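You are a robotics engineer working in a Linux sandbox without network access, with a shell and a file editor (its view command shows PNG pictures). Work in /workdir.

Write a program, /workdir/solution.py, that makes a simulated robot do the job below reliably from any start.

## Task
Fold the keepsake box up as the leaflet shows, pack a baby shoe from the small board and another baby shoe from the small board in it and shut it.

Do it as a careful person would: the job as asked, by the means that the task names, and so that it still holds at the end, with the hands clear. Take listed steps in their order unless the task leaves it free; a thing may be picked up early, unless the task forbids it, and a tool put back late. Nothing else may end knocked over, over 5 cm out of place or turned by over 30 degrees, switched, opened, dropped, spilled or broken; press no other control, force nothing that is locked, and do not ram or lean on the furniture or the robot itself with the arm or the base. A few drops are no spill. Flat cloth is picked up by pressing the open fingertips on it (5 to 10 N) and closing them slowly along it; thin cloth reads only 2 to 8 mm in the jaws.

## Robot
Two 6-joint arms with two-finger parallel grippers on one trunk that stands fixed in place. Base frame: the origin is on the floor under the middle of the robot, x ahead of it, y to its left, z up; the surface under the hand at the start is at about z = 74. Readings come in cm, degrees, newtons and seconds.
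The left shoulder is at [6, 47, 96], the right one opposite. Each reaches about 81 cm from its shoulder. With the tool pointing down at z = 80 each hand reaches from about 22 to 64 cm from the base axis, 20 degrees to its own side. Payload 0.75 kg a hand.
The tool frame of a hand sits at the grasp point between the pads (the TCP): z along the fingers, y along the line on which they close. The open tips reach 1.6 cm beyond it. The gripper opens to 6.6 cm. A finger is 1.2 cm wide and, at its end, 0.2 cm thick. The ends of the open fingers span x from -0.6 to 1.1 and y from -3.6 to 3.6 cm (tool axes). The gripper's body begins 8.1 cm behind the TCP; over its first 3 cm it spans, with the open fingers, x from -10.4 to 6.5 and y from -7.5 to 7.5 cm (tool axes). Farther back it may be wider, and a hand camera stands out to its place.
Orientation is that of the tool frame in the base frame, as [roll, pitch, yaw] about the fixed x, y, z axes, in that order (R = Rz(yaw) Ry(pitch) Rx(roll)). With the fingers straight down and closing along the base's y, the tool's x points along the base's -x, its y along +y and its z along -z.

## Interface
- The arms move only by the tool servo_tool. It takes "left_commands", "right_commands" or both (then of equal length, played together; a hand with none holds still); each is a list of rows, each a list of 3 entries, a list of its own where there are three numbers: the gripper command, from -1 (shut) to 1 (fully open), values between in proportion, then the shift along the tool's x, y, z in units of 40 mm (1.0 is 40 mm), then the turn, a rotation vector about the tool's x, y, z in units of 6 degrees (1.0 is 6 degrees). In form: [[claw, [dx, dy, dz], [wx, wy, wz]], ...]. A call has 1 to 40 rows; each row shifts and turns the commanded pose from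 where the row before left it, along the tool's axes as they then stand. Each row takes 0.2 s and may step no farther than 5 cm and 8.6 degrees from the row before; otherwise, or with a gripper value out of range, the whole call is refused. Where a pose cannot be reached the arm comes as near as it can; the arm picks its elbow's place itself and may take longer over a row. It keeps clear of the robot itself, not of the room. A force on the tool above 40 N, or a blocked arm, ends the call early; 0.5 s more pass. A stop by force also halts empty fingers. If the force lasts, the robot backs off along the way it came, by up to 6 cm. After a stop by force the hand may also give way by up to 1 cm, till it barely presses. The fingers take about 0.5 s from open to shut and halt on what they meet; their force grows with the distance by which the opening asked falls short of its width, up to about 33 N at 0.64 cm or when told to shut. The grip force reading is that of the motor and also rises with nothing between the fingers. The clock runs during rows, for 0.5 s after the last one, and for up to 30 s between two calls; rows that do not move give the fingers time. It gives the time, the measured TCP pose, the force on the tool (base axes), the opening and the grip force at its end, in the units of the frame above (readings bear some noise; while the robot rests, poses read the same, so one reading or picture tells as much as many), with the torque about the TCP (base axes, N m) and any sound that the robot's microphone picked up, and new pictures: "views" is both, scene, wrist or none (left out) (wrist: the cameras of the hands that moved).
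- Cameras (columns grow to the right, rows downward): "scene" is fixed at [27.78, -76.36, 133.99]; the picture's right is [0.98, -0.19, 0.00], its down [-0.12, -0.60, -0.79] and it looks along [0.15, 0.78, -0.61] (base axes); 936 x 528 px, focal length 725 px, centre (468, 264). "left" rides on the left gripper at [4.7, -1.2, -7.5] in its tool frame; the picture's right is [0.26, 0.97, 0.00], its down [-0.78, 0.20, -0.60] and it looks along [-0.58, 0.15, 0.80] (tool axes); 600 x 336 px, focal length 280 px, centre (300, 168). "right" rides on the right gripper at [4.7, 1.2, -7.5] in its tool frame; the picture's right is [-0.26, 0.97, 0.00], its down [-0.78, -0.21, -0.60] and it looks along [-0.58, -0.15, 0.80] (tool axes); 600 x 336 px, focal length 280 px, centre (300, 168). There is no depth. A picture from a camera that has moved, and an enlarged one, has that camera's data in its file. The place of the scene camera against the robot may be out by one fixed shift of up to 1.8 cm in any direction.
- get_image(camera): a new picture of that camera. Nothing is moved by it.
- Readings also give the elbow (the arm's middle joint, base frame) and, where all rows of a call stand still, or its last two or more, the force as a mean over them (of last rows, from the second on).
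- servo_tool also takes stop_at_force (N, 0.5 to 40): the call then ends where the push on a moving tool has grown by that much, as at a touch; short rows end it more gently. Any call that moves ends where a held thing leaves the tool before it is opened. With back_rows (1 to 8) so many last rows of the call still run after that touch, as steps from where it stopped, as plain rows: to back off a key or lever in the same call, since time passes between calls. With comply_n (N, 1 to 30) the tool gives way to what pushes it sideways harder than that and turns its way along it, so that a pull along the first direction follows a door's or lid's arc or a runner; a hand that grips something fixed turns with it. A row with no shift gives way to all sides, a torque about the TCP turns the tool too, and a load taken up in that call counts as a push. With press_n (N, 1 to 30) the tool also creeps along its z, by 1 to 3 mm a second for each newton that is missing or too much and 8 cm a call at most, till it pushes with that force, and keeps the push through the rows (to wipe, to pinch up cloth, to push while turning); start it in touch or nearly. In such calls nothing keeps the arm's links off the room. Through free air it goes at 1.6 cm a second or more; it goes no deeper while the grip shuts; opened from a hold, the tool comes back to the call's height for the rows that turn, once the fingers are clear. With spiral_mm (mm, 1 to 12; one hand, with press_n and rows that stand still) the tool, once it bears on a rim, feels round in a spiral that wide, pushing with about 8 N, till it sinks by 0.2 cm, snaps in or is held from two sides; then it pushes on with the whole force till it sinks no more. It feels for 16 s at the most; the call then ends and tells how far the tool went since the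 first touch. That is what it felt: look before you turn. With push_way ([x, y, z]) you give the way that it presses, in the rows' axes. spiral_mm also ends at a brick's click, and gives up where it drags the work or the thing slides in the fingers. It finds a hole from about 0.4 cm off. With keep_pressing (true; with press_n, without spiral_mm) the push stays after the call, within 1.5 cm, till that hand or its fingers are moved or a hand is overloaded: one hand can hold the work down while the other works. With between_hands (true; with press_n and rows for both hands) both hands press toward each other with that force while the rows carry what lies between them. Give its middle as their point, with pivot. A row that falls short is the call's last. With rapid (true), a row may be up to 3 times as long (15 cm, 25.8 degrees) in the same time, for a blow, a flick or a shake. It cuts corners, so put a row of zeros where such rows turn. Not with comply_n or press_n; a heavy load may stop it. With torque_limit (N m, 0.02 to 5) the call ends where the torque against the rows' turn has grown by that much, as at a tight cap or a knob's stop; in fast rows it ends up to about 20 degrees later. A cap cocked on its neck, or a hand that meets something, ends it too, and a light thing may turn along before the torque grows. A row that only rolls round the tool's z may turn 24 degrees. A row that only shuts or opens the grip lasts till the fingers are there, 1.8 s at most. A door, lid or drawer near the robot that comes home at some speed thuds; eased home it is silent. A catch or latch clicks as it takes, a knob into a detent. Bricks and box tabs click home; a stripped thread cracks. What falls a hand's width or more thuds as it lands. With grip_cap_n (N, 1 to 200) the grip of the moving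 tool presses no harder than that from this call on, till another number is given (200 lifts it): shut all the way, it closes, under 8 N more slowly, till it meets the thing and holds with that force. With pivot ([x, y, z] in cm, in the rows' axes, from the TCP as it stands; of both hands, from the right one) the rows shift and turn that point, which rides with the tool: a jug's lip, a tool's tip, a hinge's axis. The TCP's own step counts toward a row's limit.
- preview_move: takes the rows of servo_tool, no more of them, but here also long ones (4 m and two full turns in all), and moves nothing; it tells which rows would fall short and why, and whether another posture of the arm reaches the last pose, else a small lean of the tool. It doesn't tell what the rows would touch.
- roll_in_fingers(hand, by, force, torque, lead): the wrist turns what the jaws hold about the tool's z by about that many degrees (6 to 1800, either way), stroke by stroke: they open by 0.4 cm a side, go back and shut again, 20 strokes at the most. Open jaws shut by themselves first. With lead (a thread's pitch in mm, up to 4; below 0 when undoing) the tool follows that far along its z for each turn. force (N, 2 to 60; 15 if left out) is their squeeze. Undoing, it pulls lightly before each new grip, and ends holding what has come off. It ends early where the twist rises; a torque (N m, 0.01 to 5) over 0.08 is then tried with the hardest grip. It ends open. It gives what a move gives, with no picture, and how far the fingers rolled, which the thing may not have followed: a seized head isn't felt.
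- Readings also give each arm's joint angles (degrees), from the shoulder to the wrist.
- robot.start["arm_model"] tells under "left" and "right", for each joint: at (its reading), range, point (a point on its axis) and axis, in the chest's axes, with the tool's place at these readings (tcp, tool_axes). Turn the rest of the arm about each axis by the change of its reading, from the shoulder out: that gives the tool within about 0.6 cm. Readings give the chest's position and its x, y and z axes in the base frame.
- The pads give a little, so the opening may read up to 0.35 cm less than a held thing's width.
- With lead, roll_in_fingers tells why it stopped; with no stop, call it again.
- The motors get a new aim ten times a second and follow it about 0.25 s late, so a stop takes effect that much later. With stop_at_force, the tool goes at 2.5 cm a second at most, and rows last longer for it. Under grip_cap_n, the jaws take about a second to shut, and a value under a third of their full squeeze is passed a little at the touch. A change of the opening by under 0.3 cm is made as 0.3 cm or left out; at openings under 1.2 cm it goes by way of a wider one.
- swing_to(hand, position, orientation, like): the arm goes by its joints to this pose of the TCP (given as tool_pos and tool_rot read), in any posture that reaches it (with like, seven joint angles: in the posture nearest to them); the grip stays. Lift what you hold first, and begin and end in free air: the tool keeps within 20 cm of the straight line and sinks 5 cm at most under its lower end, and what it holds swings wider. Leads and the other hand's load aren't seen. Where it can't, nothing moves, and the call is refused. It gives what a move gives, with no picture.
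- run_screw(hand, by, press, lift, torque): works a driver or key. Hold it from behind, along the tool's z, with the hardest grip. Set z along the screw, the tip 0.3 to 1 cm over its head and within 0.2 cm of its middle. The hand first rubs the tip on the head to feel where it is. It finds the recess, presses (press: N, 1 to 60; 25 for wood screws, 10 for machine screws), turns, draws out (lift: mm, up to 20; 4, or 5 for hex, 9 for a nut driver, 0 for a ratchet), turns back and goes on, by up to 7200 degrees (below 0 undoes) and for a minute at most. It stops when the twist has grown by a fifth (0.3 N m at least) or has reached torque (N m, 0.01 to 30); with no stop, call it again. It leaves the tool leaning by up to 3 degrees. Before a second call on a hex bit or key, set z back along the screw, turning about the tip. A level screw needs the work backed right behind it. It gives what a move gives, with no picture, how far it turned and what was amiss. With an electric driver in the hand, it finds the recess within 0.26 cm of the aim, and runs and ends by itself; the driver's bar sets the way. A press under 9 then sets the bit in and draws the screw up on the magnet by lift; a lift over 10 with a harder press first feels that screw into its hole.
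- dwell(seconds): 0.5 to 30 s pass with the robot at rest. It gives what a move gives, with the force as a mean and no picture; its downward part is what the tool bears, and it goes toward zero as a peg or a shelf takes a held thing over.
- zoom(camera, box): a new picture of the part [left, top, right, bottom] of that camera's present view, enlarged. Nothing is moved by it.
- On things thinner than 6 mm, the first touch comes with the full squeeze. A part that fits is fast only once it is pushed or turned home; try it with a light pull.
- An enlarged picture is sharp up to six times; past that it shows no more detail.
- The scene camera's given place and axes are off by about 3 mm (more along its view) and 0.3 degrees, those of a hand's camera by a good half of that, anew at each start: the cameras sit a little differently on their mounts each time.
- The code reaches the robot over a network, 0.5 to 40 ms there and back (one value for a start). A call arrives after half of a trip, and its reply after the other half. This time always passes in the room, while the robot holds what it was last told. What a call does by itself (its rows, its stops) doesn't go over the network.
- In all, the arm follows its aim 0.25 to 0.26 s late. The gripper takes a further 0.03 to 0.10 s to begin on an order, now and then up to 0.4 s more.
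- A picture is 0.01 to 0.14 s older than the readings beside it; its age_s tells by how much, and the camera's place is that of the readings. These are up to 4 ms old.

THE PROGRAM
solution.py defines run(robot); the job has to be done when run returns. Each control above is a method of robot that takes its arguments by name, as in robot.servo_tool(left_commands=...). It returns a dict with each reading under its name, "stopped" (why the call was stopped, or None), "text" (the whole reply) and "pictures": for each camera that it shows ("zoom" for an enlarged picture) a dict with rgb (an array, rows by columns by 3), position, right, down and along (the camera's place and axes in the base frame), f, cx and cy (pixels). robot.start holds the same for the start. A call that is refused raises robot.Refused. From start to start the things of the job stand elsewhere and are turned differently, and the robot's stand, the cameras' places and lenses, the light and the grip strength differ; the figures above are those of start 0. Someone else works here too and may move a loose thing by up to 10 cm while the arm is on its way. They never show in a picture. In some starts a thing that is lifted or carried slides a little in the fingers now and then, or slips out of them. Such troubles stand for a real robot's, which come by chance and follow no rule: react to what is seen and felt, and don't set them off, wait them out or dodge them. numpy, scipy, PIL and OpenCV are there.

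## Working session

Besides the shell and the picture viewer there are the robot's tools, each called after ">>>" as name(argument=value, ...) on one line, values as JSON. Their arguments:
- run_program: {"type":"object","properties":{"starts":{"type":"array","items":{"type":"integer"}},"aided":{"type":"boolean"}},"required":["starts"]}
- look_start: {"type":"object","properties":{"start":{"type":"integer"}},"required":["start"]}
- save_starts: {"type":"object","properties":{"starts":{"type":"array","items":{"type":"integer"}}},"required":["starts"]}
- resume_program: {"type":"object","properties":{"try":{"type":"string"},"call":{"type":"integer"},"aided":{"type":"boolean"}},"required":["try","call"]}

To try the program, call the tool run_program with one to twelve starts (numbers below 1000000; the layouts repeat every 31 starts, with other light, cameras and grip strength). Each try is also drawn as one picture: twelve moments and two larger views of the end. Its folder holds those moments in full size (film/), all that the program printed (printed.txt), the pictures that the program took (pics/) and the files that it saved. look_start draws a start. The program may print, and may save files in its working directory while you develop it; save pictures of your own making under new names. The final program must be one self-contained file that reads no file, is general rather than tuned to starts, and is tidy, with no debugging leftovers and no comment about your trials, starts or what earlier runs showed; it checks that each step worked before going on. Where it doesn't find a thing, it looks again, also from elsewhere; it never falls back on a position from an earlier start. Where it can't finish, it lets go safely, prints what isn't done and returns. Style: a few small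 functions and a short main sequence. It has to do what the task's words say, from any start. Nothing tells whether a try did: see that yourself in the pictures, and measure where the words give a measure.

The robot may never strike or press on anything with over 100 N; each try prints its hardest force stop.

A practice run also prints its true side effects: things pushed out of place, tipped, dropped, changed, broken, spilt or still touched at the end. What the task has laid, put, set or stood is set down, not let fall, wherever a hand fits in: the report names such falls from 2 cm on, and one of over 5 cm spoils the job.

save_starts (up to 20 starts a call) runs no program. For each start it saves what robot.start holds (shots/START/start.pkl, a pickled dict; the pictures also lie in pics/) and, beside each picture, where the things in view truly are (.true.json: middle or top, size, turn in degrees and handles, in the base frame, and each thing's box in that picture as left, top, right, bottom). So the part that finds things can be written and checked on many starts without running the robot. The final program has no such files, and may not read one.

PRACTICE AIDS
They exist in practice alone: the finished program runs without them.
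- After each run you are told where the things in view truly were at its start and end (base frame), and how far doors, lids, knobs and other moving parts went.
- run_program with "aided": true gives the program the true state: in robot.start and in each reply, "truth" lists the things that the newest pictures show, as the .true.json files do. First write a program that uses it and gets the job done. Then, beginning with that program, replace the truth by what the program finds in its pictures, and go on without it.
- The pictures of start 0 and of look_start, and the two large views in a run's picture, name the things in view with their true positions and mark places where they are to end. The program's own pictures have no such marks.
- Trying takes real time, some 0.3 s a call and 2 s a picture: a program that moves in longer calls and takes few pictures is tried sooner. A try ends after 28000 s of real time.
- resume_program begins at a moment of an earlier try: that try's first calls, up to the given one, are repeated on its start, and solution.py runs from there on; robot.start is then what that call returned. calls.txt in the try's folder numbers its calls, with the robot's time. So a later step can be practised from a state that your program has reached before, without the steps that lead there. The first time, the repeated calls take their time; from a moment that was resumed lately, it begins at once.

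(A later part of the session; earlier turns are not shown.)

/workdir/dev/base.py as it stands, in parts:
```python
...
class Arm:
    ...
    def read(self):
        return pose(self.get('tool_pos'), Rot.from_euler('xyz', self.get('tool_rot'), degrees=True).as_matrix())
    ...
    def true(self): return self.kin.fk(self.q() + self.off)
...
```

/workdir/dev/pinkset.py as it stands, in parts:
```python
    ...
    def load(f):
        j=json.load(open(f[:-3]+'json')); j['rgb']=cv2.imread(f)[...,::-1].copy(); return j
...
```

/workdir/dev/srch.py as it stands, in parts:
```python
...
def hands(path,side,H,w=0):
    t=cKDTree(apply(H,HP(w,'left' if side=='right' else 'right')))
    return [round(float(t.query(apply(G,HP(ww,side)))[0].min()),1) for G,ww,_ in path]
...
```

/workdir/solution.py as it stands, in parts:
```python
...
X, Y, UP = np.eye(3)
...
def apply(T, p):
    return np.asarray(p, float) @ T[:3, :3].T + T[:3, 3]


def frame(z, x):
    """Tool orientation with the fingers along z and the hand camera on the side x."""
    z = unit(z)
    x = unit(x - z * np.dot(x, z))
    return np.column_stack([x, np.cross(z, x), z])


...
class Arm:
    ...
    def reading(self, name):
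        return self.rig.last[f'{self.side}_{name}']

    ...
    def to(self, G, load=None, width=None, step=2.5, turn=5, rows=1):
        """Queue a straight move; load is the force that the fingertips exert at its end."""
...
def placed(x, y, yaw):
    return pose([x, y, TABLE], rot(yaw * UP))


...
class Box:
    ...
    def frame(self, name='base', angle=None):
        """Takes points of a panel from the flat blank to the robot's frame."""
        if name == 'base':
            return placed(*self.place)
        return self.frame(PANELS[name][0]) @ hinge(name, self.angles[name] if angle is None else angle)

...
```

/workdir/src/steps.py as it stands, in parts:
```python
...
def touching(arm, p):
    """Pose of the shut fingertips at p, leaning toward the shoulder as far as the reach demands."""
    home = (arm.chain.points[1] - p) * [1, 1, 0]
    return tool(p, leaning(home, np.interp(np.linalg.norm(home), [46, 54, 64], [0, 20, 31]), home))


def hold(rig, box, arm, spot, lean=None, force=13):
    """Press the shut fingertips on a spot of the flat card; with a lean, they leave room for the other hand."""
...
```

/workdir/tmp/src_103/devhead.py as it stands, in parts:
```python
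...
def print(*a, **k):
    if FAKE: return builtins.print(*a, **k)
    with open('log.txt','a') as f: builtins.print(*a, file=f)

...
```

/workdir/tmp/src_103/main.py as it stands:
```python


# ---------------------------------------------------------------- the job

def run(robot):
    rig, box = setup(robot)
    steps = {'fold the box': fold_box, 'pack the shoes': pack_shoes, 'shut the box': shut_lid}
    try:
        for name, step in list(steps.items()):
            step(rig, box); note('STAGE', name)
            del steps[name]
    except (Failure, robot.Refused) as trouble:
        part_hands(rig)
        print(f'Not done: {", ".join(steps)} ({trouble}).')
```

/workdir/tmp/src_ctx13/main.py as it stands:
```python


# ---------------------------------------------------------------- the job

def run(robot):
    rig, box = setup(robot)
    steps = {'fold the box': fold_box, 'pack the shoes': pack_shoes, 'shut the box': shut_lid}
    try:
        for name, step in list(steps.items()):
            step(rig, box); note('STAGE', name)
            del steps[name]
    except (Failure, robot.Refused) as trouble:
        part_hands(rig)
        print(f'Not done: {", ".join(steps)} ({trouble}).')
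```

```bash
cd /workdir && sed -n 278,306p solution.py; grep drag runs/105_start137/log.txt | sed -n '1,4p;14,22p' | cut -c1-170; echo; grep drag runs/105_start138/log.txt | sed -n '1,4p;14,22p' | cut -c1-170; grep -n -A22 "^def drag" src/steps.py; cat > tmp/spots.py <<'E'
import sys,json,glob,importlib.util,numpy as np
spec=importlib.util.spec_from_file_location('S','solution.py'); S=importlib.util.module_from_spec(spec); spec.loader.exec_module(S)
place=np.array([35,-9,0.])
for n in range(31):
    T=json.load(open(glob.glob(f'/workdir/shots/{n}/pics/*scene.true.json')[0])); T=T if isinstance(T,list) else T.get('things',T)
    t=[t for t in T if t['name']=='keepsake box'][0]; bp=np.array([*t['centre'][:2],(t['yaw']-180+180)%360-180]); h=S.placed(*(bp+place)/2)
    print(n,bp.round(),*[np.round(S.apply(S.placed(*bp),[np.clip(36-S.apply(h,v*S.Y)[0],-4,4),v,0])[:2],1) for v in (11,-19)])
E
python3 tmp/spots.py
```

```text
CARD = 0.3


def mirrored(half):
    return half + [(-x, y) for x, y in half[::-1]]


def blank_panels():
    """Each panel's parent, a point of its crease, the way out from the crease, and its outline."""
    panels = {
        'base': (None, None, None, mirrored([(8.15, 8.15), (8.15, -8.15)])),
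        'front': ('base', (0, 8.15), Y, mirrored([(8.28, 13.66), (8.28, 8.15)])),
        'top': ('front', (0, 13.66), Y, mirrored([(7.9, 14.34), (7.9, 13.66)])),
        'inner': ('top', (0, 14.34), Y, mirrored([(7.57, 19.78), (7.9, 14.34)])),
        'back': ('base', (0, -8.15), -Y, mirrored([(8.28, -8.15), (8.28, -13.66)])),
        'lid': ('back', (0, -13.66), -Y, mirrored([(7.8, -13.66), (7.8, -28.97)])),
        'flap': ('lid', (0, -28.97), -Y, mirrored([(7.4, -28.97), (6.1, -33.5)])),
    }
    wing = [(7.8, -14.2), (9, -14.4), (10.3, -15.7), (11.5, -17.3), (12.45, -19.2), (12.45, -26.3), (7.8, -28.1)]
    ear = [(8.48, 7.8), (8.48, 13.75), (12.4, 13.75), (13.45, 11.9), (13.45, 7.8)]
    for side, s in (('far', 1), ('near', -1)):
        wall = [(8.15, 7.8), (13.65, 7.8), (13.65, -7.8), (8.15, -7.8)]
        panels[f'{side} wall'] = ('base', (s * 8.15, 0), s * X, [(s * x, y) for x, y in wall])
        panels[f'{side} wing'] = ('lid', (s * 7.8, -22.75), s * X, [(s * x, y) for x, y in wing])
        for end, e in (('front', 1), ('back', -1)):
            outline = [(s * x, e * y) for x, y in ear]
            panels[f'{side} {end} ear'] = (f'{side} wall', (s * 11, e * 7.8), e * Y, outline)
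    return panels

#32 drag [-1.  -0.5 -0. ] [ 0.7 -0.6  0. ] [ 6.1 -4.   7.4] [-8.1  2.4 23.2] [0. 0. 0.] [0. 0. 0.] [42.2, -11.5, -35.0]
#33 drag [0.3 0.4 0. ] [ 0.4 -0.3  0. ] [ 6.  -3.6  7.1] [-7.4  2.8 21.6] [-3.4 -1.6  0. ] [ 2.4 -1.9  0. ] [41.9, -11.2, -31.0]
#34 drag [-0.6 -0.1  0. ] [ 0.3 -0.1  0. ] [ 7.4 -4.3  5.7] [-8.   3.3 20.3] [-2.5 -0.2  0. ] [ 3.9 -3.1  0. ] [40.8, -10.6, -24.0]
#35 drag [-0.3 -0.2  0. ] [0.4 0.3 0. ] [ 5.6 -2.5  7.5] [-12.   -0.3  22.9] [-4.5 -0.7  0. ] [ 5.1 -3.6  0. ] [40.0, -10.3, -19.0]
#67 drag [-0.4 -0.2 -0. ] [-0.   0.1  0. ] [ 5.8 -0.1  8. ] [ 0.4 -2.3 17.9] [-4.1 -1.9  0. ] [-0.1 -0.1  0. ] [37.8, -9.5, -9.0]
#68 drag [-0.1 -0.1  0. ] [-0.   0.1  0. ] [7.7 0.2 9.7] [-1.8 -2.1 20.1] [-5.6 -2.5  0. ] [-0.2  0.2  0. ] [37.8, -9.5, -9.0]
#80 drag [-1.2 -0.5 -0. ] [-0.1 -0.   0. ] [ 5.4 -2.9  6.3] [-0.6  0.3 21.4] [0. 0. 0.] [0. 0. 0.] [37.8, -9.5, -9.0]
#81 drag [-0.5 -0.2  0. ] [-0.1  0.   0. ] [6.  0.2 7.7] [-1.1 -2.6 24.5] [-4.3 -1.7  0. ] [-0.2 -0.1  0. ] [37.7, -9.5, -9.0]
#82 drag [ 0.1 -0.1  0. ] [-0.1  0.  -0. ] [4.9 1.7 9.2] [-0.1 -2.3 23.4] [-6.1 -2.3  0. ] [-0.5  0.1  0. ] [37.6, -9.5, -9.0]
#94 drag [-1.2 -0.5 -0. ] [-0.1 -0.   0. ] [ 5.5 -2.6  6.4] [ 1.1 -0.7 20.3] [0. 0. 0.] [0. 0. 0.] [37.6, -9.5, -8.0]
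#95 drag [-0.7 -0.3 -0. ] [-0.1  0.1 -0. ] [ 6.9  0.7 10.1] [ 1.6 -2.3 19.5] [-4.1 -1.7  0. ] [-0.2 -0.1  0. ] [37.3, -9.5, -8.0]
#96 drag [-0.1 -0.1 -0. ] [-0.1  0.1 -0. ] [ 6.   2.1 10.1] [ 2.  -1.6 19.6] [-6.5 -2.8  0. ] [-0.5  0.1  0. ] [37.3, -9.5, -8.0]
#108 drag [-1.5 -0.7 -0. ] [-0.1  0.  -0. ] [ 6.  -1.7  6.5] [ 0.7 -0.7 19.9] [0. 0. 0.] [0. 0. 0.] [37.1, -9.4, -7.0]

#32 drag [-1.2 -0.9 -0. ] [ 0.6 -0.5  0. ] [ 5.9 -2.9  7.6] [-6.1 -0.5 21. ] [0. 0. 0.] [0. 0. 0.] [38.3, -8.5, -14.0]
#33 drag [ 0.  -0.2 -0. ] [ 0.7 -0.4  0. ] [4.5 1.  7.4] [-8.7  1.7 19.5] [-4.3 -3.1  0. ] [ 2.3 -1.7  0. ] [38.0, -8.6, -11.0]
#34 drag [ 0.6  0.1 -0. ] [ 0.2 -0.2  0. ] [4.1 1.6 5.3] [-6.2  2.7 10.8] [-4.3 -3.8  0. ] [ 4.7 -3.2  0. ] [38.0, -8.8, -10.0]
#35 drag [ 0.9  0.3 -0. ] [-0.1  0.  -0. ] [-1.8  1.2  3.2] [-3.   3.   5.3] [-2.1 -3.4  0. ] [ 5.3 -3.8  0. ] [38.0, -9.0, -9.0]
#67 drag [ 0.8  0.3 -0. ] [-0. -0. -0.] [-0.5  2.9  5.7] [ 3.4  1.  13.6] [-1.2 -2.7  0. ] [-0.1 -0.3  0. ] [37.2, -9.0, -7.0]
#68 drag [ 0.7  0.2 -0. ] [-0. -0. -0.] [-2.3  1.2  2.2] [ 1.5  1.9 14.9] [ 1.6 -1.8  0. ] [-0.1 -0.3  0. ] [37.2, -9.0, -7.0]
#80 drag [-1.4 -0.7 -0. ] [-0.   0.1 -0. ] [ 5.9 -1.5  8.2] [ 1.3 -2.  18.8] [0. 0. 0.] [0. 0. 0.] [37.0, -9.1, -7.0]
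#81 drag [-0.7 -0.5 -0. ] [-0.   0.1  0. ] [ 6.9  1.3 10.4] [ 0.4 -1.7 20.7] [-4.9 -2.3  0. ] [-0.1  0.2  0. ] [37.0, -9.1, -7.0]
#82 drag [ 0.1  0.  -0. ] [-0.   0.1  0. ] [ 7.1  2.2 12.2] [ 1.4 -3.  19.1] [-7.3 -4.   0. ] [-0.2  0.4  0. ] [37.0, -9.1, -7.0]
#94 drag [-1.3 -0.7 -0. ] [-0.  0. -0.] [ 5.7 -2.1  7.5] [ 1.5 -1.1 19.2] [0. 0. 0.] [0. 0. 0.] [36.9, -9.1, -6.0]
#95 drag [-0.6 -0.6 -0. ] [-0.  0. -0.] [ 7.9  1.8 11.1] [ 0.8 -1.7 20.2] [-4.4 -2.4  0. ] [-0.1  0.1  0. ] [36.9, -9.1, -6.0]
#96 drag [ 0.5  0.1 -0. ] [-0.  0. -0.] [2.9 4.4 9.2] [ 0.3 -0.7 21.1] [-6.7 -4.5  0. ] [-0.1  0.2  0. ] [36.8, -9.1, -6.0]
#97 drag [ 1.   0.3 -0. ] [-0.  0. -0.] [-0.4  3.7  6.4] [ 1.6 -1.9 19.7] [-5.  -4.2  0. ] [-0.2  0.4  0. ] [36.8, -9.1, -6.0]
97:def drag(rig, box, place):
98-    """Slide the flat box to a place under the fingertips of both hands."""
99-    halfway = placed(*(box.place + place) / 2)
100-    for arm, v in zip(rig.arms, (11, -19)):
101-        hold(rig, box, arm, (np.clip(36 - apply(halfway, v * Y)[0], -4, 4), v), force=15)
102-    spots = [apply(np.linalg.inv(box.frame()) @ arm.pose(), TIP) for arm in rig.arms]
103-    start, change = box.place, place - box.place
104-    count = int(max(np.linalg.norm(change[:2]) / 3, abs(change[2]) / 8)) + 1
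105-    pulls = np.zeros((2, 3))
106-    for share in np.arange(1, count + 6) / count:
107-        box.place = start + min(share, 1) * change
108-        goals = apply(box.frame(), spots)
109-        for arm, p, pull in zip(rig.arms, goals, pulls):
110-            arm.to(touching(arm, p), load=pull - 15 * UP, rows=4)
111-        rig.go()
112-        misses = (goals - [apply(arm.pose(), TIP) for arm in rig.arms]) * [1, 1, 0]
113-        note('drag', *misses, *[np.array(a.reading('ft_force')) for a in rig.arms], *pulls, truth(rig.last).get('place'))
114-        if share >= 1 and np.abs(misses).max() < .3:
115-            break
116-        pulls = np.clip(pulls + 3.5 * misses, -12, 12)
117-
118-
119-def carry(rig, box, place):
0 [41. -2.  9.] [38.2  9.1] [ 40.5 -20.9]
1 [44. -7. -7.] [41.3  4.7] [ 39.3 -25.3]
2 [ 46. -10.  33.] [38.6 -1.1] [ 52.6 -27.8]
3 [33.  6.  1.] [34.8 17.4] [ 35.  -12.6]
4 [45. -2. -1.] [40.9  9.4] [ 40.6 -20.6]
5 [ 42. -11. -10.] [40.8  0.7] [ 38.1 -29.3]
6 [38. -6. 16.] [35.7  5.4] [ 40.  -24.6]
7 [48. -1.  5.] [43.   9.7] [ 45.6 -20.2]
8 [45. -4. -7.] [42.   7.7] [ 39.7 -22.2]
9 [48. -1.  3.] [43.9  9.6] [ 45.5 -20.4]
10 [ 37.  -4. -21.] [39.2  7.1] [ 33.5 -22.8]
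11 [ 48.  -9. -10.] [46.2  2.6] [ 41.  -26.9]
12 [42. -8. 14.] [38.3  2.8] [ 42.9 -27. ]
13 [ 42. -12. -36.] [45.6 -0.3] [ 33.8 -28.8]
14 [ 38.  -8. -14.] [39.1  2.7] [ 35.4 -27.3]
15 [43. -6. 14.] [38.6  4. ] [ 43.4 -25.7]
16 [36. -5.  8.] [36.   6.1] [ 38.1 -23.9]
17 [42. -4. 22.] [37.7  6.4] [ 45.8 -22.7]
18 [40. -1.  4.] [38.2 10. ] [ 39.2 -20. ]
19 [48. -2.  6.] [43.4  8.8] [ 46.5 -21. ]
20 [ 41.  -2. -19.] [41.1  9.7] [ 36.  -20.3]
21 [46. -3. 22.] [39.8  5.9] [ 49.6 -22.5]
22 [45.  0. -9.] [42.7 11.9] [ 39.5 -18. ]
23 [ 41. -10.  18.] [37.5  0.2] [ 43.5 -29.4]
24 [33.  1. -9.] [35.7 11.6] [ 33.3 -18.4]
25 [40. -0. 13.] [37.2 10.3] [ 40.7 -19.7]
26 [ 39.   3. -24.] [40.5 14.1] [ 34.  -15.8]
27 [49. -3. -3.] [45.5  8.3] [ 43.9 -21.7]
28 [ 36. -11.  12.] [35.5  0.3] [ 38.7 -29.7]
29 [ 44.  -2. -22.] [44.6  9.7] [ 37.1 -19.6]
30 [ 34.  -1. -37.] [39.2  8.8] [ 26.  -18.8]
```

```bash
cd /workdir && cp src/steps.py tmp/steps_104.py && python3 - <<'E'
s=open('src/steps.py').read()
old='''def drag(rig, box, place):
    """Slide the flat box to a place under the fingertips of both hands."""
    halfway = placed(*(box.place + place) / 2)
    for arm, v in zip(rig.arms, (11, -19)):
        hold(rig, box, arm, (np.clip(36 - apply(halfway, v * Y)[0], -4, 4), v), force=15)
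'''
new='''def drag_spot(box, place, v):
    """A spot near the line v across the flat card that stays within easy reach and clear of the trunk."""
    u = np.clip(36 - apply(placed(*(box.place + place) / 2), v * Y)[0], -4, 4)
    out = np.clip(30 - apply(box.frame(), [u, v, 0])[0], 0, 3)
    return u + out, v - .7 * out * np.sign(v)


def drag(rig, box, place):
    """Slide the flat box to a place under the fingertips of both hands; one that feels light presses harder."""
    for arm, v in zip(rig.arms, (11, -19)):
        hold(rig, box, arm, drag_spot(box, place, v), force=15)
    pushes = [15 + np.clip(13 - arm.reading('ft_force')[2], 0, 6) for arm in rig.arms]
'''
assert old in s; s=s.replace(old,new)
old='''        for arm, p, pull in zip(rig.arms, goals, pulls):
            arm.to(touching(arm, p), load=pull - 15 * UP, rows=4)
'''
new='''        for arm, p, pull, push in zip(rig.arms, goals, pulls, pushes):
            arm.to(touching(arm, p), load=pull - push * UP, rows=4)
'''
assert old in s; s=s.replace(old,new)
open('src/steps.py','w').write(s)
E
bash dev/b.sh src/main.py >/dev/null 2>&1; grep -n "ft_force" dev/fake.py | head -3; (timeout 150 python3 dev/smoke.py 30 2>&1 | tail -8); python3 dev/final.py; diff tmp/final_104.py solution.py; cp solution.py tmp/final_107.py; md5sum solution.py
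```

```text
40:            r[a+'_tool_pos']=s.ch[a].forward(q)[:3,3]; r[a+'_joint angles']=np.insert(q,2,0); r[a+'_grip_width']=max(s.w[a],.3); r[a+'_ft_force']=np.zeros(3); r[a+'_grasp_force']=20
calls 509 time 1180.4999999999968
#145 STAGE sides
#239 STAGE ears
#369 STAGE front
#578 STAGE edges
#582 STAGE fold the box
#641 STAGE pack the shoes
#724 STAGE shut the box
undefined set() unused {None, '__init__', '_'} 1493 lines
769a770,776
> def drag_spot(box, place, v):
>     """A spot near the line v across the flat card that stays within easy reach and clear of the trunk."""
>     u = np.clip(36 - apply(placed(*(box.place + place) / 2), v * Y)[0], -4, 4)
>     out = np.clip(30 - apply(box.frame(), [u, v, 0])[0], 0, 3)
>     return u + out, v - .7 * out * np.sign(v)
> 
> 
771,772c778
<     """Slide the flat box to a place under the fingertips of both hands."""
<     halfway = placed(*(box.place + place) / 2)
---
>     """Slide the flat box to a place under the fingertips of both hands; one that feels light presses harder."""
774c780,781
<         hold(rig, box, arm, (np.clip(36 - apply(halfway, v * Y)[0], -4, 4), v), force=15)
---
>         hold(rig, box, arm, drag_spot(box, place, v), force=15)
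>     pushes = [15 + np.clip(13 - arm.reading('ft_force')[2], 0, 6) for arm in rig.arms]
782,783c789,790
<         for arm, p, pull in zip(rig.arms, goals, pulls):
<             arm.to(touching(arm, p), load=pull - 15 * UP, rows=4)
---
>         for arm, p, pull, push in zip(rig.arms, goals, pulls, pushes):
>             arm.to(touching(arm, p), load=pull - push * UP, rows=4)
66028aeda1bda1198d5cced8dee80eb6  solution.py
```

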